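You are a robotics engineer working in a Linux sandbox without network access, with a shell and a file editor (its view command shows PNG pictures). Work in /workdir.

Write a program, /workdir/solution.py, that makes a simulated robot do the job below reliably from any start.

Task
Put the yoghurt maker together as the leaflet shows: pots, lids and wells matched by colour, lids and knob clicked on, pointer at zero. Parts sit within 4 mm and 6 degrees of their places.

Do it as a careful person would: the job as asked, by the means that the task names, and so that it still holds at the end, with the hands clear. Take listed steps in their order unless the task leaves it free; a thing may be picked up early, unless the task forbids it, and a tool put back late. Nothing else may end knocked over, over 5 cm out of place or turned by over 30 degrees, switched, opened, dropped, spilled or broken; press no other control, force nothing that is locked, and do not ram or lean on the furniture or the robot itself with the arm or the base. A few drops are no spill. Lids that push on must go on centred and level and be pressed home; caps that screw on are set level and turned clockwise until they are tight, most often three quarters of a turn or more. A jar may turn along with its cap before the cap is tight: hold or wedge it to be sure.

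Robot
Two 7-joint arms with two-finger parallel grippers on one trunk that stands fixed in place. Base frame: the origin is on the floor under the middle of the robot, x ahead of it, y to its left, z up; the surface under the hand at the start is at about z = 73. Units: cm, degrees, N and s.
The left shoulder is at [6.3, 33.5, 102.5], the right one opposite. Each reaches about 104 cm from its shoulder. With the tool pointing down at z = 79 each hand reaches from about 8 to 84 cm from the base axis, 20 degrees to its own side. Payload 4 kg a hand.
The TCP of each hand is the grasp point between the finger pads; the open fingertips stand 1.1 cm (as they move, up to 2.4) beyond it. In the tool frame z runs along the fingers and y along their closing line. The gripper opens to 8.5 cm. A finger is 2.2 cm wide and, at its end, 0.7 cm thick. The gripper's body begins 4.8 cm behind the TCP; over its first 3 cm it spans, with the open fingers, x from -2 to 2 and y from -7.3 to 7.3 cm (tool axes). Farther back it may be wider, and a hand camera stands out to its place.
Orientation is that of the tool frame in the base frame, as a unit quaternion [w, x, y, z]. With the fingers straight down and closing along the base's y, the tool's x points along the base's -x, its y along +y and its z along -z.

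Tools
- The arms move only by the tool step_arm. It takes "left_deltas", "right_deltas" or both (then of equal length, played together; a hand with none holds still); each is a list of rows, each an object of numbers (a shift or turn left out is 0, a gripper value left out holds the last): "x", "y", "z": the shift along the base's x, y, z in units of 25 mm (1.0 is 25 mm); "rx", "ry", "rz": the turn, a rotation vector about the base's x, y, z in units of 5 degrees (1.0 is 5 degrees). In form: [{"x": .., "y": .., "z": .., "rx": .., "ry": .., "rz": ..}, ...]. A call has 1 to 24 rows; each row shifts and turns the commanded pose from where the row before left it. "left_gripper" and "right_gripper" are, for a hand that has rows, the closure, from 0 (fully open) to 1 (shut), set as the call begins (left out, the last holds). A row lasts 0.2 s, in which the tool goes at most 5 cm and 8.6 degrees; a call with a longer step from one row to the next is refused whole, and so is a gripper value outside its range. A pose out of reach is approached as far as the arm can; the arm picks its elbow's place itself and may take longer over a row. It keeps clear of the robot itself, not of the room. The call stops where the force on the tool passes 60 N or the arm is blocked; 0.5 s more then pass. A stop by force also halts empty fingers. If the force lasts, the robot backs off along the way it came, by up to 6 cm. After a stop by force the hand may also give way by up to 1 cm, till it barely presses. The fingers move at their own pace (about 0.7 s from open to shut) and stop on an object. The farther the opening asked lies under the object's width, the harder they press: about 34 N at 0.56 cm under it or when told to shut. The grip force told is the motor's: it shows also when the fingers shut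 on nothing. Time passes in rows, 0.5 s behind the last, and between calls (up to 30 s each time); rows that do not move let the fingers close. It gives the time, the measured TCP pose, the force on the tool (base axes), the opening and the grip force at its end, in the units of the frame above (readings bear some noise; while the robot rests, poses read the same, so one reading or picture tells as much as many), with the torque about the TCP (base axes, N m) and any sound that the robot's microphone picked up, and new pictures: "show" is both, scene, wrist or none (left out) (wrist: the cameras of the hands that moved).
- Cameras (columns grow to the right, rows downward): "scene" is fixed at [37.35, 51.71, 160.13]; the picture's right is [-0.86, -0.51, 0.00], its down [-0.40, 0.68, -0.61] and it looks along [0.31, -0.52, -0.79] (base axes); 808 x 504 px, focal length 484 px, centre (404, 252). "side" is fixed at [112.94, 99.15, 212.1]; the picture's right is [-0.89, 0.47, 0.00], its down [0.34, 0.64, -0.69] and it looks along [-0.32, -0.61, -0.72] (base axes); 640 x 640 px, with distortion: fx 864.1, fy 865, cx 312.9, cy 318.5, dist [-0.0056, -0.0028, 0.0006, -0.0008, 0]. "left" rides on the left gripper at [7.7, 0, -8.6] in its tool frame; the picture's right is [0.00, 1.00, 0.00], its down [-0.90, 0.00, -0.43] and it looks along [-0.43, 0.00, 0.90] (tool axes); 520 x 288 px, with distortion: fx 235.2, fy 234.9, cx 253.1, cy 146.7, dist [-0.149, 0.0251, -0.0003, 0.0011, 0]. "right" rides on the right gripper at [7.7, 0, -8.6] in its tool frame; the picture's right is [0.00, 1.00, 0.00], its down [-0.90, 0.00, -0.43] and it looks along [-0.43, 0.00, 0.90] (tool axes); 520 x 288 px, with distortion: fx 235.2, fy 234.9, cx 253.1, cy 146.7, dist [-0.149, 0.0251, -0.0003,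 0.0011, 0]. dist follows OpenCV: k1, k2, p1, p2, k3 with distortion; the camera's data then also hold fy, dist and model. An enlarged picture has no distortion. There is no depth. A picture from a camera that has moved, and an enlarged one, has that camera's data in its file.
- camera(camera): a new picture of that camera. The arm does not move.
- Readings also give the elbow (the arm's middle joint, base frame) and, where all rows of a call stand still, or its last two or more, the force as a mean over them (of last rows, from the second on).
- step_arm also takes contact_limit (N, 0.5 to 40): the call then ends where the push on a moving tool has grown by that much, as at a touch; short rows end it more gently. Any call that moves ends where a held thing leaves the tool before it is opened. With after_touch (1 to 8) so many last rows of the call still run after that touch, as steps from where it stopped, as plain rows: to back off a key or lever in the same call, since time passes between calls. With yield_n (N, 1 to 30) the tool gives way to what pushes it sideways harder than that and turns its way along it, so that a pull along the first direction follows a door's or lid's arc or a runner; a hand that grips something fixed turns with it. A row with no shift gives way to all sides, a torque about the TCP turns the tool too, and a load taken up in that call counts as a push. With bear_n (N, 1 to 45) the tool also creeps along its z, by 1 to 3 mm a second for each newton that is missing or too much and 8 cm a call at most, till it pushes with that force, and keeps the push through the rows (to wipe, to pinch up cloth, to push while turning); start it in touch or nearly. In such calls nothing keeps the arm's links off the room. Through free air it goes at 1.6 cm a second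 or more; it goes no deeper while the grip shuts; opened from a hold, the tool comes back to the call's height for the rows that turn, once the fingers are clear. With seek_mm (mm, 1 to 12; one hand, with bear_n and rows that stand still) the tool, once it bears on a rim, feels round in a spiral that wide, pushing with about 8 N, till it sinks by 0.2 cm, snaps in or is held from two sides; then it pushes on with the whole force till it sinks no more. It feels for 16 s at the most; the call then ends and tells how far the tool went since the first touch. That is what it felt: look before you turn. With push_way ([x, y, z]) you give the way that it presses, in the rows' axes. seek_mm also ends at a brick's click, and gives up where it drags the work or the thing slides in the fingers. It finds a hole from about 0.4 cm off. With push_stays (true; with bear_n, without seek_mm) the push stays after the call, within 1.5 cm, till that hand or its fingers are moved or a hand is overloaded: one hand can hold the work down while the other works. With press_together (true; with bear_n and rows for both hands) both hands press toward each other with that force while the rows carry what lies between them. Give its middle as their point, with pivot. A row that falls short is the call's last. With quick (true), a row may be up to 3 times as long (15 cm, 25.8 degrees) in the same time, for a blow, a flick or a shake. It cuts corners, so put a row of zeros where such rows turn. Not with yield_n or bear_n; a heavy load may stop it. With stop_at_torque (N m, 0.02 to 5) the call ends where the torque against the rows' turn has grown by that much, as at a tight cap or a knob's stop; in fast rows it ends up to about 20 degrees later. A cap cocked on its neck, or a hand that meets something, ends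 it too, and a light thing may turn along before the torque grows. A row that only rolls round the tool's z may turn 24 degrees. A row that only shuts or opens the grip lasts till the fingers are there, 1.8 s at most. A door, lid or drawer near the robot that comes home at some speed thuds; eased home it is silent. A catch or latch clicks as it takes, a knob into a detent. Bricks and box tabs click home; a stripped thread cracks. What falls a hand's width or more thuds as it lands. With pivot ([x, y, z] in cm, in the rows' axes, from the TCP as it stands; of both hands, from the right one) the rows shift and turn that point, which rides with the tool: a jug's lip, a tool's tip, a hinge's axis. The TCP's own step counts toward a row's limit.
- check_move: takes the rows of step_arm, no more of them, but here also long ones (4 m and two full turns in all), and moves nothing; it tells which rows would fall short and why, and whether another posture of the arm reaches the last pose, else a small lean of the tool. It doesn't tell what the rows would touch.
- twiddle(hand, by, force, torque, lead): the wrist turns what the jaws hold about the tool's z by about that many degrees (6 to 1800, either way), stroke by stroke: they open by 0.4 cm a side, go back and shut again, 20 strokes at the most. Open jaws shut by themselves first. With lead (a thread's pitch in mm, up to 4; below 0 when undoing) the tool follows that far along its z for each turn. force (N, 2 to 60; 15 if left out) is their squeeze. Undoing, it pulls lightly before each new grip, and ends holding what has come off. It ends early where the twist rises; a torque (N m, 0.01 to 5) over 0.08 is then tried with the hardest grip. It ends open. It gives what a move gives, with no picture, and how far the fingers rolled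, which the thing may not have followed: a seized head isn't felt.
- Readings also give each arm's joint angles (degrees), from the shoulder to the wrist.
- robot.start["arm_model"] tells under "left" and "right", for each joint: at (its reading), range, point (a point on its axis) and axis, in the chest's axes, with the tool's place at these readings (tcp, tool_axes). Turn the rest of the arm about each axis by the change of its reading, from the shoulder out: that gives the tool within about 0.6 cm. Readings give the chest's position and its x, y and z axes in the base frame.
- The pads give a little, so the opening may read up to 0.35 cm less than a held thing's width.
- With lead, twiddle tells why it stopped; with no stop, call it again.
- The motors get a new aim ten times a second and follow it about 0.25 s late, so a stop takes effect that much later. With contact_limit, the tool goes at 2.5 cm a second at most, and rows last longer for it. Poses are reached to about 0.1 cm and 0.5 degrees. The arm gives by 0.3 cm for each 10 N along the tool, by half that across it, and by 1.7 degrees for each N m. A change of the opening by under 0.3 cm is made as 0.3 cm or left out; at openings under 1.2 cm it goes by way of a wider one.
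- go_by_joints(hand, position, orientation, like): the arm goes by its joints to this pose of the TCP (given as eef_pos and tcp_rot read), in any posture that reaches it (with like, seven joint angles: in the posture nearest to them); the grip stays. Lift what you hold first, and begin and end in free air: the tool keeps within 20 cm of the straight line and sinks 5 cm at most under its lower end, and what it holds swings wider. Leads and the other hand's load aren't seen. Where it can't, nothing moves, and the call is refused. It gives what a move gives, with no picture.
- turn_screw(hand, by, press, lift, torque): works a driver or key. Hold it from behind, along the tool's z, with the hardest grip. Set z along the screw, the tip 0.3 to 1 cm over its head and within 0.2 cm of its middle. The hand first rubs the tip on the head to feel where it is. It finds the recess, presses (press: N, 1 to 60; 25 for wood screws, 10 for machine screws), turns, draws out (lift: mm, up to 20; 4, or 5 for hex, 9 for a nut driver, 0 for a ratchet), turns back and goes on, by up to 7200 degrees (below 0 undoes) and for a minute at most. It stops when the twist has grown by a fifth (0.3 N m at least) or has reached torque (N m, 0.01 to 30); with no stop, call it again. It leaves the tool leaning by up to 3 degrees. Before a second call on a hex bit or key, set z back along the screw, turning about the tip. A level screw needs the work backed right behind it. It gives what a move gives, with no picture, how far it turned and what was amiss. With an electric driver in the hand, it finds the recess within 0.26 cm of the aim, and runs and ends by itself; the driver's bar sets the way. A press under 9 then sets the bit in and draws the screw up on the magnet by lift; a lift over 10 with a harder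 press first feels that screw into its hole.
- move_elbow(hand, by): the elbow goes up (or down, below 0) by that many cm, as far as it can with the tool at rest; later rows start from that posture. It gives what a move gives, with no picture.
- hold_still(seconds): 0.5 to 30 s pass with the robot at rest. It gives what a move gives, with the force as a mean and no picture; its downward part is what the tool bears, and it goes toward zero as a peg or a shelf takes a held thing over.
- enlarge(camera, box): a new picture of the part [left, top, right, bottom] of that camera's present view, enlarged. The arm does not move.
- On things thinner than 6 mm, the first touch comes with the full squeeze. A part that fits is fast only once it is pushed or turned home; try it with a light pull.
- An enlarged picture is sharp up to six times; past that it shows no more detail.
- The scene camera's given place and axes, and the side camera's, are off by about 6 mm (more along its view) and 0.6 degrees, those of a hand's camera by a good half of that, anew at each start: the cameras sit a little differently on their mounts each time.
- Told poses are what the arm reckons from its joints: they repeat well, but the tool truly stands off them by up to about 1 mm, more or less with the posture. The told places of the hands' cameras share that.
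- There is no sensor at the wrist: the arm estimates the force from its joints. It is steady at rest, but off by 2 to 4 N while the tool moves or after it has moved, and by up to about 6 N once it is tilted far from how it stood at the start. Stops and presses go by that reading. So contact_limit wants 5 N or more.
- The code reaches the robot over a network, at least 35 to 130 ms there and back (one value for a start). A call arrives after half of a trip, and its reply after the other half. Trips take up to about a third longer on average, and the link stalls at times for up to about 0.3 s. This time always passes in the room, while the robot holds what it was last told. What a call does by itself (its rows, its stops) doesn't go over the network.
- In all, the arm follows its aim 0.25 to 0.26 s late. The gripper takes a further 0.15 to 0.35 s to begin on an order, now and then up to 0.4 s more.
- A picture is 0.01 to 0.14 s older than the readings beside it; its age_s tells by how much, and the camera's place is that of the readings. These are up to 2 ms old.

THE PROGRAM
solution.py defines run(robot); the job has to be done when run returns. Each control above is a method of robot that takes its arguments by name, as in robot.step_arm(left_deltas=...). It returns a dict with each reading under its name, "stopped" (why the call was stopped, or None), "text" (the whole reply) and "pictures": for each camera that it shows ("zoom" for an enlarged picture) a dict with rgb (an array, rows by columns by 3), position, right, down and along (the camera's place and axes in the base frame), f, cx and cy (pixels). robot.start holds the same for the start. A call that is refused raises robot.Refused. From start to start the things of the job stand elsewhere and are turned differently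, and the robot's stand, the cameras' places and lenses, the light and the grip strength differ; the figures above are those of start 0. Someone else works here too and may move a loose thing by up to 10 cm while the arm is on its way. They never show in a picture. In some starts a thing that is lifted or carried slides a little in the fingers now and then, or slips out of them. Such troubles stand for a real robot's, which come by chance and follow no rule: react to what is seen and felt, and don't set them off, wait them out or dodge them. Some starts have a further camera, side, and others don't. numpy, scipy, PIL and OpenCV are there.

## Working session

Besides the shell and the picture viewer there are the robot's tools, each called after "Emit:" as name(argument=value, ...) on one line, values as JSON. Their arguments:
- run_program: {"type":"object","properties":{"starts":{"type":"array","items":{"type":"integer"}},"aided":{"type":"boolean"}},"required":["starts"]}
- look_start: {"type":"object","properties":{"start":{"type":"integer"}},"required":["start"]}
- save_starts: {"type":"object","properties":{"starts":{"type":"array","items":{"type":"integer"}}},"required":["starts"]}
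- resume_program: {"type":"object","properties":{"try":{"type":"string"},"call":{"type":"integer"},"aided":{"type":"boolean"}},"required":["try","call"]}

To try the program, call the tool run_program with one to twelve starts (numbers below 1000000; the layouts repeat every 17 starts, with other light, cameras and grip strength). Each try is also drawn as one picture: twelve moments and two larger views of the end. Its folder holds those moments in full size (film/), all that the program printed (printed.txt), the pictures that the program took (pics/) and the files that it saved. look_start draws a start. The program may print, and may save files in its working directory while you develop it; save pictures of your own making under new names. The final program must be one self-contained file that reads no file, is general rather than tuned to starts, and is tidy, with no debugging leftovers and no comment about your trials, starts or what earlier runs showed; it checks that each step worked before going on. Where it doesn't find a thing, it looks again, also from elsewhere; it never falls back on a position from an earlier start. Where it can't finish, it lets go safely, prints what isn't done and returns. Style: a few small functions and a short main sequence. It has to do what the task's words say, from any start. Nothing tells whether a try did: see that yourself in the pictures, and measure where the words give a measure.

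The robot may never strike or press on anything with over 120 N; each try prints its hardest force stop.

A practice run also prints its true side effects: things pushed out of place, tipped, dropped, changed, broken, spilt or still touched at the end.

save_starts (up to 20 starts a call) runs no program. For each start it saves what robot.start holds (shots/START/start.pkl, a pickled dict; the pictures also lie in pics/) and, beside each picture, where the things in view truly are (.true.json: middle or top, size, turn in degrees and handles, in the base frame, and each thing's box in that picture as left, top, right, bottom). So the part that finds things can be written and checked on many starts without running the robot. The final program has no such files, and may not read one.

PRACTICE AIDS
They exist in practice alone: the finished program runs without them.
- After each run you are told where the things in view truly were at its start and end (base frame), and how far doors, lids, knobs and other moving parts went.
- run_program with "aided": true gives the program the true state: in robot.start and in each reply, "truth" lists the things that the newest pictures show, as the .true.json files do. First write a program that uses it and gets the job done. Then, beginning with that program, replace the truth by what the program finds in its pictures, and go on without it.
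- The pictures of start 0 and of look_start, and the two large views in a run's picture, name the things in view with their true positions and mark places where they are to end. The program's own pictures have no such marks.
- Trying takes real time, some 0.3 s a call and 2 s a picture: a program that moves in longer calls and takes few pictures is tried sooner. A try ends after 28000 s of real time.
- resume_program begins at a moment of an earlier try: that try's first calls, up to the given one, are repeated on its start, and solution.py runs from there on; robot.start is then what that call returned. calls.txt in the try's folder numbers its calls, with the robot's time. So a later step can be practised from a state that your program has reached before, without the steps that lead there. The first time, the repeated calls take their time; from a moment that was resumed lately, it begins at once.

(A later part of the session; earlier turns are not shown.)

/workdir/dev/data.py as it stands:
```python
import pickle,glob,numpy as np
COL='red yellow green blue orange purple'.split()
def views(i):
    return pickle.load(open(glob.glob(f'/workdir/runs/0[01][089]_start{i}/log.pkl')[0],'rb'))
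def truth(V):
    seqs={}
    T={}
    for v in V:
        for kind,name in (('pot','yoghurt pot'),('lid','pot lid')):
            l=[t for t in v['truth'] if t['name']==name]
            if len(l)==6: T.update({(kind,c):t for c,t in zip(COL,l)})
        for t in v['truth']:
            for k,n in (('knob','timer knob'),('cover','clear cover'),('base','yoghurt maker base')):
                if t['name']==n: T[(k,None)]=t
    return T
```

```bash
cd /workdir; cat src/d_arm.py src/e_plan.py
```

```text
# ---------------------------------------------------------------- moving

def frame(lean, yaw):
    """Tool axes with the fingers down and the camera toward yaw, then leant by a level vector of degrees."""
    return turn(np.cross(lean, UP)) @ turn(yaw * UP) @ FLIP[:3, :3]


def lean_and_yaw(T):
    lean = unit(T[:3, 2] * [1, 1, 0]) * angle(T[:3, 2], -UP)
    return lean, bearing(turn(np.cross(UP, lean)) @ T[:3, 0])


class Arm:
    """One arm with its camera; part is what it holds, and held is that part's pose in the tool frame."""

    def __init__(self, robot, name):
        self.robot, self.name = robot, name
        model = robot.start['arm_model'][name]
        joints = np.array([*model['point'], model['tcp']])
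        self.shoulder = robot.start['chest position'] + joints[1]
        self.links = np.linalg.norm(np.diff(joints[1::2], axis=0), axis=1)
        self.roll_sign = np.sign(np.dot(model['axis'][6], joints[6] - joints[7]))
        self.home = pose((45, 1.25 * self.shoulder[1], 103), frame(0 * UP, 0))
        self.mount, self.white, self.part, self.held = np.eye(4), np.ones(3), None, None
        self.read(robot.start)
        self.first_pose, self.first_view = self.pose, View(self, robot.start['pictures'][name])

    def read(self, reply):
        axes = Rotation.from_quat(np.roll(reply[self.name + '_tcp_rot'], -1)).as_matrix()
        self.pose, self.width = pose(reply[self.name + '_eef_pos'], axes), reply[self.name + '_grip_width']
        self.joints, self.elbow = reply[self.name + '_joint angles'], reply[self.name + '_elbow'] - self.shoulder
        self.heard = ' '.join(line for line in reply['text'].splitlines() if line.startswith('heard'))

    def step(self, rows=({},), **options):
        """One call of step_arm; gives why it stopped, or None."""
        reply = self.robot.step_arm(**{self.name + '_deltas': list(rows)}, **options)
        self.read(reply)
        if self.part and self.width < 2 * self.part.radius - .8:
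            self.part = None
            raise Setback('it slipped out of the fingers')
        if self.part and ('snap' in self.heard or 'pop' in self.heard):
            self.part.clicked = self.heard.rfind('snap') > self.heard.rfind('pop')
        return reply['stopped']

    def grip(self, opening):
        self.part = None
        self.step(**{self.name + '_gripper': float(np.clip(1 - opening / 8.5, 0, 1))})

    def wrist(self, tools):
        return tools[..., :3, 3] - self.links[2] * tools[..., :3, 2] - self.shoulder

    def move(self, goal, stride=4.5, **options):
        """Goes straight to the goal, rolling the way round that the last joint allows; tells if it was stopped."""
        (lean, yaw), (goal_lean, goal_yaw) = lean_and_yaw(self.pose), lean_and_yaw(goal)
        now, neutral = bearing(self.wrist(self.pose)) + self.roll_sign * self.joints[6], bearing(self.wrist(goal))
        yaw, goal_yaw = now + wrap(yaw - now), neutral + wrap(goal_yaw - neutral)
        shift, swung = (goal - self.pose)[:3, 3], np.linalg.norm(goal_lean - lean) + abs(goal_yaw - yaw)
        count = 1 + int(max(np.linalg.norm(shift) / stride, swung / 8))
        path = list(map(frame, np.linspace(lean, goal_lean, count + 1), np.linspace(yaw, goal_yaw, count + 1)))
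        turns = [Rotation.from_matrix(b @ a.T).as_rotvec(degrees=True) for a, b in zip(path, path[1:])]
        rows = [dict(zip(('x', 'y', 'z', 'rx', 'ry', 'rz'), np.r_[shift / count / 2.5, t / 5].tolist())) for t in turns]
        return any(self.step((rows + [{}])[first:first + 24], **options) for first in range(0, count, 24))

    def miss(self, goal):
        """How far the tool is from the goal, with 6 degrees counting as 1 cm."""
        gap = np.linalg.inv(goal) @ self.pose
        return max(np.linalg.norm(gap[:3, 3]), np.degrees(Rotation.from_matrix(gap[:3, :3]).magnitude()) / 6)

    def settle(self, goal, within=.1):
        for _ in range(3):
            if self.miss(goal) > within:
                self.move(goal)
        if self.miss(goal) > within + .5:
            raise Setback(f'the {self.name} arm fell short')

    def lower(self, goal, force=8):
        """Goes slowly to the goal; tells whether it met that force on the way."""
        return self.move(goal, stride=.5, contact_limit=force)

    def aloft(self, T):
        """The pose raised till the hand and its load pass over everything on the table."""
        lowest = apply(T, np.vstack([lattice(*box.T) for box in hand_boxes(0)]))[:, 2].min()
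        if self.part:
            load = T @ self.held
            lowest = min(lowest, self.part.lowest(load[:3, 3], load[:3, 2]))
        return raised(T, max(CLEAR - lowest, 0))

    def rise(self):
        if self.miss(self.aloft(self.pose)) > .5:
            self.move(self.aloft(self.pose), stride=2.5)

    def travel(self, goal, within=1.0):
        """Rises, then goes over everything to the place above the goal, and brings a sagging elbow up again."""
        self.rise()
        self.settle(self.aloft(goal), within)
        if abs(self.elbow @ unit(np.cross(UP, self.wrist(self.pose)))) > 11:
            self.read(self.robot.move_elbow(hand=self.name, by=20))

    def look(self, target=None, size=0):
        """A picture of the hand's camera; with a target, enlarged to this many cm around it."""
        if target is None:
            return View(self, self.robot.camera(camera=self.name)['pictures'][self.name])
        lens, target = self.first_view, apply(self.first_pose, local(self.pose, target))
        half = lens.picture['f'] * size / local(lens.pose, target)[2]
        limit = np.array(lens.picture['rgb'].shape[1::-1])
        centre = np.clip(lens.project(target), 0, limit)
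        box = np.r_[np.maximum(centre - half, 0), np.minimum(centre + half, limit)]
        return View(self, self.robot.enlarge(camera=self.name, box=box.tolist())['pictures']['zoom'])

    def strain(self, tools):
        """A cost for how awkward each tool pose is for the arm with its elbow up; infinite where it is out of reach."""
        wrist, (upper, fore, _), (x, _, z) = self.wrist(tools), self.links, tools[:, :3, :3].transpose(2, 0, 1)
        near, way = np.linalg.norm(wrist, axis=1, keepdims=True), unit(wrist)
        far = np.maximum(near[:, 0], np.linalg.norm(wrist + np.maximum(CLEAR + 4 - tools[:, 2, 3:], 0) * UP, axis=1))
        along = (upper ** 2 - fore ** 2 + near ** 2) / (2 * near)
        elbow = way * along + unit(UP - way * way[:, 2:]) * np.sqrt(np.maximum(upper ** 2 - along ** 2, 0))
        bend, outward = angle(wrist - elbow, z), np.sum(elbow * unit(wrist * [1, 1, 0]), 1)
        roll = np.abs(wrap(bearing(x + (z - UP) * x[:, 2:] / (1 - z[:, 2:] + 1e-9)) - bearing(wrist)))
        excess = np.array([(far - upper - fore + 13) / 11.5, (42 - near[:, 0]) / 12, (bend - 90) / 24, (30 - bend) / 30,
                           roll / 155, (22 - self.shoulder[0] - wrist[:, 0]) / 10, (10 - outward) / 10])
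        cost = 5 * np.sum(np.maximum(excess, 0) ** 3, 0) + (angle(z, -UP) / 25) ** 2
        return np.where(excess.max(0) < 1, cost, np.inf)


# ---------------------------------------------------------------- planning

def hand_points(part):
    """Points on the hand's surface, with the fingers both shut on the part and opened around it."""
    boxes, points = [*hand_boxes(2 * part.radius)[:2], *hand_boxes(part.opening)], []
    for box, spacing in zip(boxes, [.8] * 4 + [1.2] * 2 + [2.2] * 9):
        inside = lattice(*[np.linspace(a, b, 2 + int(abs(b - a) / spacing)) for a, b in box.T])
        points.append(inside[np.isclose(inside[:, None], box).any((1, 2))])
    return np.vstack(points)


def square_up(T, closing):
    """The part's pose spun about its axis till its y runs along this closing line."""
    return T @ spin(bearing(closing @ T[:3, :3]) - 90)


class Bench:
    """What is known of the table; doubt grows with each setback and varies the plans."""

    def __init__(self, robot):
        self.arms, self.parts = [Arm(robot, 'right'), Arm(robot, 'left')], leaflet_order()
        self.maker, self.busy, self.doubt, self.random = None, None, 0, np.random.default_rng(0)

    def use(self, arm):
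        """Gets the other arm out of this one's way."""
        for other in self.arms:
            if other is not arm and other.miss(other.home) > 3:
                other.travel(other.home, 3)
        self.busy = arm

    def gaps(self, points, but):
        """How far the points are from the table, the wall, the leaflet, the maker and each part but one."""
        around = local(self.maker, points)
        x, y, z = np.moveaxis(around, -1, 0)
        leaflet = np.maximum(.9 * (LEAFLET[0] + .5 * (z + TRAY - TABLE) - x), LEAFLET[1] - y)
        low, high = points.reshape(-1, 3).min(0) - 18, points.reshape(-1, 3).max(0) + 18
        others = [part for part in self.parts if part is not but and part.pose is not None
                  and np.all((low < part.pose[:3, 3]) & (part.pose[:3, 3] < high))]
        return np.array([points[..., 2] - TABLE, y - WALL, np.maximum(leaflet, .5 + leaflet / 8),
                         *[box_distance(around, block) for block in BLOCKS], *[part.distance(points) for part in others]])

    def cost(self, arm, tools, part):
        """A cost for each tool pose, from the arm's strain and the hand's clearance; infinite where it can't be."""
        cost = arm.strain(tools) + self.random.uniform(0, self.doubt, len(tools)) + 1.5 * (arm is not self.busy)
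        within = np.isfinite(cost)
        if within.any():
            points = hand_points(part) @ tools[within, :3, :3].transpose(0, 2, 1) + tools[within, None, :3, 3]
            gaps = self.gaps(points, part).min(2)
            cost[within] += np.where(gaps.min(0) > .1, 8 * np.exp(-gaps / .35).sum(0), np.inf)
        return cost

    def seats(self, part):
        """The poses in which the part is rightly seated."""
        return self.maker @ part.seat @ spins(part.symmetry)

    def free_spots(self, part, size):
        """Some flat spots with this much room around them, and their costs."""
        spots = lattice(np.arange(-16, 24, 2.0), np.arange(WALL + 10, -WALL - 8, 2.0), [BOARD - TRAY])
        on_board = box_distance(spots, BLOCKS[0] + [(4, 4, 0), (-4, -4, 0)]) == 0
        flat = on_board | (box_distance(spots, BLOCKS[0]) > size)
        spots = apply(self.maker, spots - (BOARD - TABLE) * ~on_board[:, None] * UP)[flat]
        room = np.delete(self.gaps(spots + 2 * UP, part), [0, 3], 0).min(0) - size
        costs = 4 / (1 + np.abs(room)) + .04 * np.linalg.norm(spots - self.maker[:3, 3], axis=1)
        spread = []
        for cost, spot in sorted(zip(costs[room > .5], spots[room > .5]), key=score):
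            if all(np.linalg.norm(spot - other) > 8 for _, other in spread):
                spread.append((cost, spot))
        return spread[:8]

    def rests(self, part):
        """Poses in which the part can be set down, upright or lying handy for the next grip, and their costs."""
        spots = list(itertools.product(self.free_spots(part, 15.5 if isinstance(part, Cover) else 4), spins(30)))
        poses = np.array([pose(spot) @ yaw for (_, spot), yaw in spots]).reshape(-1, 4, 4)
        costs, upright = np.array([cost for (cost, _), _ in spots]), raised(poses, part.foot)
        if isinstance(part, (Cover, Lid)):
            return upright, costs
        lying = raised(poses, part.radius) @ pose(axes=turn([0, 90, 0]))
        handy = np.min([self.cost(arm, lying @ part.grip(-45) @ roll, part)
                        for arm, roll in itertools.product(self.arms, spins(180))], 0)
        lying_costs = costs + 22 + np.minimum(handy, 30)
        return np.vstack([upright, lying, lying @ spin(180)]), np.r_[costs, lying_costs, lying_costs]

    def plan_grip(self, part):
        """The arm and the tool pose to pick the part with, and whether that grip can seat it too."""
        level = square_up(part.pose, np.cross(UP, part.pose[:3, 2]) + [0, 1e-6, 0])
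        turns, picks, plans = np.linalg.inv(part.pose) @ level @ spins(15), [], []
        for arm, slant in itertools.product(self.arms, range(-150, 151, 10)):
            grips = turns @ part.grip(slant)
            tools = part.pose @ grips
            fair = (np.abs(tools[:, 2, 1]) < .06) & (tools[:, 2, 2] < -.55)
            costs = np.full(len(tools), np.inf)
            costs[fair] = self.cost(arm, tools[fair], part)
            if np.isfinite(costs).any():
                picks.append((costs.min(), arm, slant, tools[costs.argmin()]))
            if np.isfinite(costs).any() and abs(slant) <= 50:
                seating = self.cost(arm, self.maker @ part.seat @ grips, part) + (slant / 15) ** 2
                costs += np.tile(seating.reshape(-1, part.symmetry // 15).min(0), 360 // part.symmetry)
                plans.append((costs.min(), arm, tools[costs.argmin()], True))
        detour = 20 if angle(part.pose[:3, 2], UP) < 10 else 6
        rests, rest_costs = self.rests(part)
        for cost, arm, slant, tool in sorted(picks, key=score):
            if len(rests) and cost + detour + 5 < min(map(score, plans), default=np.inf):
                resting = self.cost(arm, rests @ part.grip(slant), part) + rest_costs
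                plans.append((cost + detour + resting.min(), arm, tool, False))
        if not np.isfinite(min(map(score, plans), default=np.inf)):
            raise Setback('the fingers find no room around it')
        return min(plans, key=score)[1:]

    def plan_place(self, arm, poses, costs=0):
        """The tool pose that puts the held part into the one of these poses that suits the arm best."""
        tools = poses @ np.linalg.inv(arm.held)
        costs = costs + self.cost(arm, tools, arm.part)
        if not np.isfinite(costs).any():
            raise Setback('the hand finds no room to put it')
        return tools[costs.argmin()]

    def plan_looks(self, part):
        """An arm and two tool poses that see the part from different sides."""
        centre, distance, plans = part.pose[:3, 3], 24 if isinstance(part, Cover) else 16, []
        for arm in self.arms:
            out = bearing(centre - arm.shoulder)
            leans = lattice(np.arange(-20, 56, 7.5), np.arange(-30, 31, 7.5), [0]) @ turn(out * UP).T
            tools = np.array([arm.aloft(pose(centre - distance * R[:, 2], R)) for R in (frame(v, out) for v in leans)])
            costs = .5 * self.cost(arm, tools, part) + .5 * (arm is not self.busy)
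            rays = unit((tools @ np.linalg.inv(arm.first_pose) @ arm.first_view.pose)[:, :3, 3] - centre)
            one, two = rays[:, None], rays[None]
            pairs = costs[:, None] + costs + ((angle(one, two) - 50) / 6) ** 2 + (angle(one + two, UP) / 10) ** 2
            pairs -= 10 * np.abs((one - two) @ (part.pose[:3, 2] * [1, 1, 0]))
            plans.append((pairs.min(), arm, tools[list(np.unravel_index(pairs.argmin(), pairs.shape))]))
        if not np.isfinite(min(map(score, plans))):
            raise Setback('it is out of reach')
        return min(plans, key=score)[1:]
```

```bash
cd /workdir; cat src/f_steps.py src/z_debug.py; cat dev/build.sh
```

```text
# ---------------------------------------------------------------- the steps

def scan(bench, arm):
    """Pictures of this arm's side of the table; after setbacks they are taken from elsewhere."""
    bench.use(arm)
    arm.rise()
    arm.grip(8.5)
    views, side, shift = [], np.sign(arm.shoulder[1]), bench.random.uniform(0, min(3 * bench.doubt, 6), 3)
    for x, y, lean in ((46, 40, 0), (61, 40, 25), (61, 20, 25), (61, 0, 25), (46, 0, 10), (46, 20, 0)):
        arm.travel(pose(shift * [1, -side, 0] + (x, side * y, 104), frame(heading(0) * lean, 5 * side * shift[2])), 3)
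        views.append(arm.look())
    return views


def learn_maker(bench):
    """Finds the maker and tunes both hand cameras on its wells; gives the pictures of the table."""
    table, found = [], []
    for arm in bench.arms:
        views = scan(bench, arm)
        table += views
        maker, close = find_maker(table), []
        centre = maker[:3, 3]
        out, reach = bearing(centre - arm.shoulder), np.linalg.norm((centre - arm.shoulder)[:2])
        for aside, roll, distance in ((-20, -45, 22), (0, -85, 11), (0, 85, 11), (20, 45, 22)):
            axes = frame(heading(out) * np.interp(reach, [40, 85], [0, 40]) + heading(out + 90) * aside, out + roll)
            arm.travel(pose(centre - distance * axes[:, 2], axes), 3)
            close.append(arm.look(centre, 10))
        found.append(calibrate(arm, maker, views + close))
    bench.maker = pose(np.mean(found, 0)[:3, 3]) @ spin(bearing(np.mean(found, 0)[:3, 0]))
    return table


def survey(bench):
    """Looks over the whole table and finds the maker and all parts that aren't seated yet."""
    if bench.maker is None:
        views = learn_maker(bench)
    else:
        views = [view for arm in sorted(bench.arms, key=lambda arm: arm is not bench.busy) for view in scan(bench, arm)]
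    x, y, _ = np.moveaxis(local(bench.maker, GRID), -1, 0)
    region, options = (x > EDGE - 2) & (np.abs(y) < -WALL) & ((x < LEAFLET[0] + 3) | (y < 0) | (y > 30)), []
    for part in bench.parts:
        part.pose = bench.seats(part)[0] if part.done else None
        found = [] if part.done else part.search(views, region)
        options += [(match + .1 * isinstance(part, Lid), part, T) for match, T in found]
    for match, part, T in sorted(options, key=score, reverse=True):
        rivals = [other for other in bench.parts[:-1] if other.pose is not None and other is not part.under]
        if part.pose is None and match > .3 and all(other.distance(T[:3, 3]) > 0 for other in rivals):
            part.pose = T


def inspect(bench, part):
    """Looks closely at the part from two sides and renews its pose."""
    if part.pose is None:
        raise Setback('it is not in sight')
    arm, tools = bench.plan_looks(part)
    bench.use(arm)
    views = []
    for tool in sorted(tools, key=arm.miss):
        arm.travel(tool, 2)
        if arm.width < 8:
            arm.grip(8.5)
        views.append(arm.look(part.pose[:3, 3], 16 if isinstance(part, Cover) else 1.5 * part.radius + 2.5))
    match, part.pose = part.measure(views)
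    if match < .3:
        raise Setback('it is not where it was')


def pick(bench, arm, part, tool):
    """Takes a last look from just above the part, grips it and lifts it."""
    bench.use(arm)
    arm.travel(tool, .4)
    arm.grip(part.opening)
    hover = 3.3 + part.half
    if arm.lower(raised(tool, hover)):
        raise Setback('something is in the way')
    view = arm.look(part.pose[:3, 3], part.radius + 3)
    match, T = part.refine(part.pose, [view], basis_in(part.pose, np.eye(3)[:2]))
    if match < .25 or np.linalg.norm((T - part.pose)[:3, 3]) > 1:
        raise Setback('it has moved')
    tool, part.pose = pose((T - part.pose)[:3, 3]) @ tool, T
    arm.settle(raised(tool, hover), .2)
    if arm.lower(tool) and arm.miss(tool) > .5:
        raise Setback('the fingers met something')
    arm.settle(tool, .15)
    arm.grip(0)
    if abs(arm.width - 2 * part.radius + .05) > .35:
        arm.grip(part.opening)
        raise Setback('the grip missed it')
    held = np.linalg.inv(arm.pose) @ part.pose
    axis = held[:3, 2]
    arm.part, arm.held = part, pose(held[:3, 3] * [1, 0, 1], swing(axis, axis * [1, 0, 1]) @ held[:3, :3])
    part.clicked = False
    arm.rise()


def check_grip(arm):
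    """Looks at the held part and notes how it has slid in the fingers."""
    expected = arm.pose @ arm.held
    view = arm.look(expected[:3, 3], arm.part.radius + 2.5)
    arm.held = np.linalg.inv(arm.pose) @ arm.part.in_hand(view, expected, arm.pose)


def carry(arm, plan):
    """Brings the held part over the tool pose that plan gives, as it sits in the fingers on arrival; gives that pose."""
    arm.travel(plan())
    check_grip(arm)
    tool = plan()
    arm.travel(tool, .3)
    return tool


def let_go(arm):
    part = arm.part
    part.pose = arm.pose @ arm.held
    arm.grip(part.opening)
    arm.rise()


def seat(bench, arm):
    """Lowers the held part into its seat, feels for the seat where it catches, and presses till it clicks."""
    part = arm.part
    for _ in range(2):
        tool = carry(arm, lambda: bench.plan_place(arm, bench.seats(part)))
        if not arm.lower(raised(tool, 3)):
            arm.settle(raised(tool, 3))
            if not arm.lower(raised(tool, -1.3)) and part.under:
                part.under.done = False
                raise Setback('there is no pot under it')
        for _ in range(2):
            if .7 < (arm.pose - tool)[2, 3] < 2.6:
                arm.step([{}] * 4, bear_n=10, seek_mm=6, push_way=[0, 0, -1])
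        height = (arm.pose - tool)[2, 3]
        if height <= .7 and part.snaps and not part.clicked:
            arm.lower(raised(arm.pose, -1.3 - height), force=28)
        if height <= .7:
            return let_go(arm)
        arm.rise()
    raise Setback('it does not go into its seat')


def set_aside(bench, arm):
    """Sets the held part down on a free spot, upright if the grip allows."""
    rests, costs = bench.rests(arm.part)
    tool = carry(arm, lambda: bench.plan_place(
        arm, rests @ np.linalg.inv(square_up(arm.held, np.eye(3)[1])) @ arm.held, costs))
    arm.lower(raised(tool, -1))
    if (arm.pose - tool)[2, 3] > 1:
        raise Setback('the spot is not free')
    let_go(arm)


def press_home(bench, part):
    """Presses a part that lies on its seat home with the shut fingertips."""
    options = []
    for arm, slant in itertools.product(bench.arms, (0, -15, 15, -30, 30)):
        axes = turn([0, slant, 0]) @ FLIP[:3, :3]
        tools = part.pose @ spins(30) @ pose(part.half * UP - axes @ [np.sign(slant), 0, finger_reach(0)], axes)
        costs = bench.cost(arm, tools, part) + abs(slant) / 3
        options.append((costs.min(), arm, tools[costs.argmin()]))
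    _, arm, tool = min(options, key=score)
    bench.use(arm)
    arm.travel(tool, .15)
    arm.grip(0)
    arm.lower(raised(tool, -1))
    if abs((arm.pose - tool)[2, 3]) > .8:
        raise Setback('the fingertips did not meet it')
    arm.step([{}] * 6, bear_n=40, push_way=[0, 0, -1])
    part.clicked = True
    arm.rise()


def is_seated(bench, part):
    gaps = np.linalg.inv(bench.seats(part)) @ part.pose
    (x, y, z), twist = gaps[0, :3, 3], np.abs(bearing(gaps[:, :3, 0])).min() * (part.symmetry > 15)
    return np.hypot(x, y) < part.leeway and abs(z) < .55 and angle(gaps[0, :3, 2], UP) < 6 and twist < 4


def recover(bench):
    """Frees the hands: sets down what they hold, if need be right where they are."""
    for arm in bench.arms:
        for _ in range(3):
            with contextlib.suppress(Setback):
                if arm.part:
                    set_aside(bench, arm)
        with contextlib.suppress(Setback):
            if arm.part:
                arm.lower(raised(arm.pose, TABLE - arm.pose[2, 3]))
                let_go(arm)
        arm.rise()


def advance(bench, part):
    """Looks at the part and takes it a step nearer to its seat; it is done once a look shows it seated."""
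    inspect(bench, part)
    if not is_seated(bench, part):
        arm, tool, direct = bench.plan_grip(part)
        pick(bench, arm, part, tool)
        (seat if direct else set_aside)(bench, arm)
    elif part.snaps and not part.clicked:
        press_home(bench, part)
    else:
        part.pose, part.done, bench.doubt = bench.seats(part)[0], True, 0


def run(robot):
    bench, rounds, lost = Bench(robot), collections.Counter(), True
    while (part := next((part for part in bench.parts if not part.done), None)) and rounds[part] < 12:
        rounds[part] += 1
        try:
            if lost or part.pose is None:
                survey(bench)
            lost = False
            advance(bench, part)
        except (Setback, robot.Refused) as reason:
            print(f'{part.name}: {reason}; looking again')
            lost, bench.doubt = True, bench.doubt + 1
            recover(bench)
    for arm in bench.arms:
        arm.move(arm.home)
    missing = [part.name for part in bench.parts if not part.done]
    print('Not done: ' + ', '.join(missing) if missing else 'The yoghurt maker is put together.')


# ======================= dev logging =======================
import pickle as _pk, time as _time, traceback as _tb
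_L = dict(views=[], events=[], truth=[], out=[], tag='start', clock=0, ncall=0, T={})
_NAMES = {'pot': 'yoghurt pot', 'lid': 'pot lid', 'knob': 'timer knob', 'cover': 'clear cover'}
_print = print
def _say(*a):
    _L['out'].append(f"[{_L['ncall']:3d} {_L['clock']:5.0f}] " + ' '.join(str(x) for x in a))
def print(*a):
    _say('PRINT', *a); _print(*a); _L['n'] = _L.get('n', 0) + 1
    if _L['n'] > 7: raise RuntimeError('too many')
def _r(v, n=2): return np.round(np.asarray(v, float), n).tolist()
def _err(part, T):
    c = T[:3, 3] - (4.4 * T[:3, 2] if isinstance(part, Cover) else 0)
    ts = [t for t in _L['truth'] if t['name'] == _NAMES[type(part).__name__.lower()]]
    if not ts: return f'at {_r(c,1)} tilt {angle(T[:3,2],UP):.0f}'
    t = min(ts, key=lambda t: np.linalg.norm(c - t['centre']))
    s = f"at {_r(c,1)} err {_r(c - t['centre'])} tilt {angle(T[:3,2],UP):.1f}/{t['tilt']}"
    if isinstance(part, Knob): s += f" yawerr {wrap(bearing(T[:3,0]) - t['yaw'] - 180):.1f}"
    if isinstance(part, Cover): s += f" yawerr {wrap(2 * (bearing(T[:3,1]) - t['yaw'])) / 2:.1f}"
    return s
class _Robot:
    def __init__(s, robot): s._r, s.start, s.Refused = robot, robot.start, robot.Refused
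    def __getattr__(s, name):
        f = getattr(s._r, name)
        def call(**k):
            _L['ncall'] += 1
            r = f(**k); _L['clock'] = r.get('clock', _L['clock'])
            if r.get('pictures') and 'truth' in r: _L['truth'] = r['truth']
            if name in ('move_elbow', 'go_by_joints'): _L.setdefault('moves', []).append(f"{_L['ncall']} {name} {k['hand']} {r[k['hand'] + '_joint angles']}")
            if name == 'step_arm':
                h = 'left' if 'left_deltas' in k else 'right'
                heard = [l for l in r['text'].splitlines() if l.startswith('heard') or 'since the first touch' in l]
                _L.setdefault('moves', []).append(f"{_L['ncall']} {_L['clock']:.0f} {_L['tag']} {h} {r[h + '_eef_pos']} J {r[h + '_joint angles']} n {len(k[h + '_deltas'])}")
                if r['stopped'] or heard:
                    _say('     ', h, {a: b for a, b in k.items() if a in ('bear_n', 'contact_limit')}, r[h + '_eef_pos'], 'w', r[h + '_grip_width'], 'F', _r(r[h + '_contact_force'], 0), heard, (r['stopped'] or '').split(': ')[-1][:40])
            return r
        return call
_look = Arm.look
def _look2(self, target=None, size=0):
    v = _look(self, target, size)
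    _L['views'].append(dict(v.picture, tag=_L['tag'], hand=self.name, P=self.pose[:3, 3], R=self.pose[:3, :3], w=self.width, truth=_L['truth'], mount=self.mount, white=self.white, target=target, call=_L['ncall'], held=self.held if self.part else None,
                            poses={p.name: p.pose for p in _L['bench'].parts}, maker=_L['bench'].maker))
    return v
Arm.look = _look2
_binit = Bench.__init__
def _binit2(self, robot):
    _binit(self, robot); _L['bench'] = self
Bench.__init__ = _binit2
def _wrapm(cls, name):
    f = getattr(cls, name)
    def g(self, *a):
        r = f(self, *a); _L['best'] = max(_L.get('best', 0), r[0]); return r
    setattr(cls, name, g)
_wrapm(Part, 'refine'); _wrapm(Cover, 'refine')
_rise = Arm.rise
def _rise2(self):
    if _L['tag'][0] == 'pick' and self.part:
        old = _L['tag']; _L['tag'] = ('gripped', self.part.name); self.look((self.pose @ self.held)[:3, 3], self.part.radius + 2.5); _L['tag'] = old
    _rise(self)
Arm.rise = _rise2
def _wrap(name, after):
    f = globals()[name]
    def g(*a):
        part = next((x for x in a if isinstance(x, Part)), None) or next((x.part for x in a if isinstance(x, Arm)), None)
        old = _L['tag']; _L['tag'] = (name, part.name if part else None); _L['best'] = 0; t = _time.process_time()
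        arm = next((x for x in a if isinstance(x, Arm)), None); before = arm.held if arm else None
        try: r = f(*a)
        except Exception as e:
            _say(name, part.name if part else '', 'RAISED', repr(e), f"best {_L['best']:.2f}"); raise
        finally: _L['tag'] = old
        _say(name, part.name if part else '', after(part, arm, before, r), f"best {_L['best']:.2f} cpu {_time.process_time() - t:.1f}")
        return r
    globals()[name] = g
_wrap('learn_maker', lambda p, a, b, r: f"maker {_r(_L['bench'].maker[:3,3])} yaw {bearing(_L['bench'].maker[:3,0]):.2f} mounts {[_r(x.mount[:3,3]) for x in _L['bench'].arms]}")
_wrap('survey', lambda p, a, b, r: '; '.join(f"{q.name} {None if q.pose is None else (_r(q.pose[:3,3],1), round(float(angle(q.pose[:3,2],UP))))}" for q in _L['bench'].parts if not q.done))
_wrap('inspect', lambda p, a, b, r: _err(p, p.pose) + f" seat {_r(p.pose[:3,3] - _L['bench'].seats(p)[0][:3,3]) if np.linalg.norm(p.pose[:3,3] - _L['bench'].seats(p)[0][:3,3]) < 3 else ''}")
_wrap('pick', lambda p, a, b, r: _err(p, p.pose) + f' w {a.width}')
_wrap('check_grip', lambda p, a, b, r: f"prior {_err(p, a.pose @ b)} | new {_err(p, a.pose @ a.held)} | d {_r((a.held - b)[:3,3])} {angle(a.held[:3,2], b[:3,2]):.1f}")
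for _n in ('seat', 'set_aside', 'press_home'): _wrap(_n, lambda p, a, b, r: f"{_r(p.pose[:3,3] - _L['bench'].seats(p)[0][:3,3])} clicked {p.clicked}")
_pg = Bench.plan_grip
def _pg2(self, part):
    t = _time.process_time(); arm, tool, direct = _pg(self, part); lean, yaw = lean_and_yaw(tool)
    _say('plan', part.name, arm.name, 'direct' if direct else 'ASIDE', 'lean', _r(lean[:2], 0), 'yaw', round(float(yaw)), f'cpu {_time.process_time() - t:.1f}')
    return arm, tool, direct
Bench.plan_grip = _pg2
_run = run
def run(robot):
    try: _run(_Robot(robot))
    except Exception: _say(_tb.format_exc()); _print(_tb.format_exc()[-600:])
    finally:
        open('log.txt', 'w').write('\n'.join(_L['out']) + '\n')
        open('moves.txt', 'w').write('\n'.join(_L.get('moves', [])) + '\n')
        for v in _L['views']: v['rgb'] = cv2.imencode('.png', v['rgb'])[1]
        _pk.dump(_L['views'], open('views.pkl', 'wb'))
#!/bin/sh
# build.sh [final]
cd /workdir
if [ "$1" = final ]; then cat src/[a-y]_*.py > solution.py; else cat src/[a-z]_*.py > solution.py; fi
python -c "import ast;ast.parse(open('solution.py').read())" && wc -l solution.py
```

```bash
cd /workdir; cat dev/rv.py dev/viz.py dev/mont.py dev/lg.py; cat dev/off.py | head -60; ls runs | tail -20
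```

```text
from off import *
import cv2
def load(run):
    L=pickle.load(open(f'/workdir/runs/{run}/views.pkl','rb'))
    arms={'left':FA(),'right':FA()}; V=[]
    for v in L:
        v['rgb']=cv2.imdecode(v['rgb'],1); w=mk(arms,v); w.d=v; V.append(w)
    for h,a in arms.items():
        last=[v for v in L if v['hand']==h]
        if last: a.mount,a.white=last[-1]['mount'],last[-1]['white']
    return arms,V
PARTS={p.name:p for p in leaflet_order()}
NAMES={'Pot':'yoghurt pot','Lid':'pot lid','Knob':'timer knob','Cover':'clear cover'}
def truth_near(v,part,c):
    ts=[t for t in v.d['truth'] if t['name']==NAMES[type(part).__name__]]
    return min(ts,key=lambda t:np.linalg.norm(c-t['centre'])) if ts else None
def events(V,tag):
    out=[]
    for v in V:
        if v.d['tag'][0]==tag:
            if tag=='inspect' and out and len(out[-1])==1 and out[-1][0].d['tag']==v.d['tag'] and v.d['call']-out[-1][0].d['call']<7: out[-1].append(v)
            else: out.append([v])
    return out
from off import *; from mont import mont
def crop(v,T,outline,paint=None,size=6,px=200,c=None):
    c=T[:3,3] if c is None else c
    uv=v.project(c); r=np.linalg.norm(v.project(c+size*v.pose[:3,0])-uv); k=px/2/r
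    M=np.array([[k,0,px/2-k*uv[0]],[0,k,px/2-k*uv[1]]])
    if paint:
        v.sample(paint,np.zeros((1,3))); m=v.maps[(paint,*v.arm.white)]; im=np.dstack([np.nan_to_num(m,nan=.3).clip(0,1)*255]*3).astype('u1')
    else: im=v.picture['rgb']
    im=cv2.warpAffine(im,M,(px,px),flags=cv2.INTER_LINEAR)
    pts=outline(T,v.pose[:3,3])[0]
    for p in v.project(pts)*k+M[:,2]:
        if np.abs(p).max()<1e4: cv2.circle(im,tuple(np.round(p*16).astype(int)),14,(255,0,255),-1,cv2.LINE_AA,4)
    return im
import sys
from PIL import Image, ImageDraw
def mont(fs,cols=2,w=780,out='/tmp/m.png'):
    ims=[Image.open(f).convert('RGB') if isinstance(f,str) else Image.fromarray(f) for f in fs]
    ims=[im.resize((w,int(im.height*w/im.width)),Image.LANCZOS) for im in ims]
    h=max(im.height for im in ims); rows=(len(ims)+cols-1)//cols
    W=Image.new('RGB',(w*cols,h*rows))
    for j,im in enumerate(ims):
        if isinstance(fs[j],str): ImageDraw.Draw(im).text((3,3),'/'.join(fs[j].split('/')[-3:]),fill=(255,0,255))
        W.paste(im,((j%cols)*w,(j//cols)*h))
    W.save(out)
if __name__=='__main__': mont(sys.argv[3:],int(sys.argv[1]),int(sys.argv[2]))
import sys,re,glob
# lg.py RUN [pattern]: compact view of the logs of one run_program call
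import numpy as np
for d in sorted(glob.glob(f'/workdir/runs/{sys.argv[1]}*')):
    try: L=open(d+'/log.txt').read().splitlines()
    except Exception: print(d,'no log'); continue
    print('==',d.split('/')[-1],L[-1][:60])
    for l in L:
        show=False
        if len(sys.argv)>2: show=re.search(sys.argv[2],l)
        else:
            if re.search('RAISED|ASIDE|set_aside|press_home|blocked|Error|File|pop|thud|fell|left the',l): show=True
            if 'survey' in l and 'None' in l: show=True; l=l[:14]+' survey missing '+str(re.findall(r'([a-z ]+) None',l))
            m=re.search(r'best (\d\.\d+)',l)
            if m and re.search('inspect|pick',l) and float(m.group(1))<.42: show=True
            if re.search(r'\] (inspect|pick|check_grip)',l):
                for e in re.findall(r'err (\[.*?\]) tilt ([\d.]+)/(\d+)',l):
                    if np.abs(eval(e[0])).max()>.3 or abs(float(e[1])-float(e[2]))>5: show=True
                for e in re.findall(r'yawerr (-?[\d.]+)',l):
                    if abs(float(e))>2.5: show=True
        if show: print(re.sub(r' cpu [\d.]+','',l)[:250])
    print('   seeks',sum("'bear_n': 10" in l for l in L),'snaps',sum('snap' in l for l in L))
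import sys,pickle,importlib,types,glob; sys.path.insert(0,'/workdir/dev')
import numpy as np
from data import views as rawviews
S=types.ModuleType('S'); 
src=''.join(open(f).read() for f in sorted(glob.glob('/workdir/src/[a-y]_*.py')))
open('/tmp/S.py','w').write(src); sys.path.insert(0,'/tmp'); import S; from S import *
TRUTH=pickle.load(open('/workdir/dev/truth.pkl','rb'))
class FA:
    def __init__(s): s.mount=np.eye(4); s.white=np.ones(3)
def mk(arms,v):
    a=arms[v['hand']]; a.pose=pose(v['P'],v['R']); a.width=v['w']; w=View(a,v); w.tag=v['tag']; w.hand=v['hand']; return w
def prep(i):
    arms={'left':FA(),'right':FA()}; V=[mk(arms,v) for v in rawviews(i)]
    B=np.array(TRUTH[i][('base',None)]['centre'])+[2.3,0,2.3]; res=[]
    for h,a in arms.items():
        m,match=calibrate(a,pose(B+[.3,.3,0]),[v for v in V if v.hand==h and v.tag in('survey','base')]); res.append((m[:3,3]-B,bearing(m[:3,0]),match,a.mount[:3,3]))
    return arms,V,res
def tcentre(i,k):
    t=TRUTH[i][k]; c=np.array(t['centre'])
    return c+[0,0,4.4] if k[0]=='cover' else c
009_start6
009_start7
009_start8
010_start10
010_start11
010_start12
010_start13
010_start14
010_start15
010_start16
010_start9
011_start3
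012_start3
013_start3
014_start3
015_start17
015_start21
015_start25
015_start27
015_start30
```

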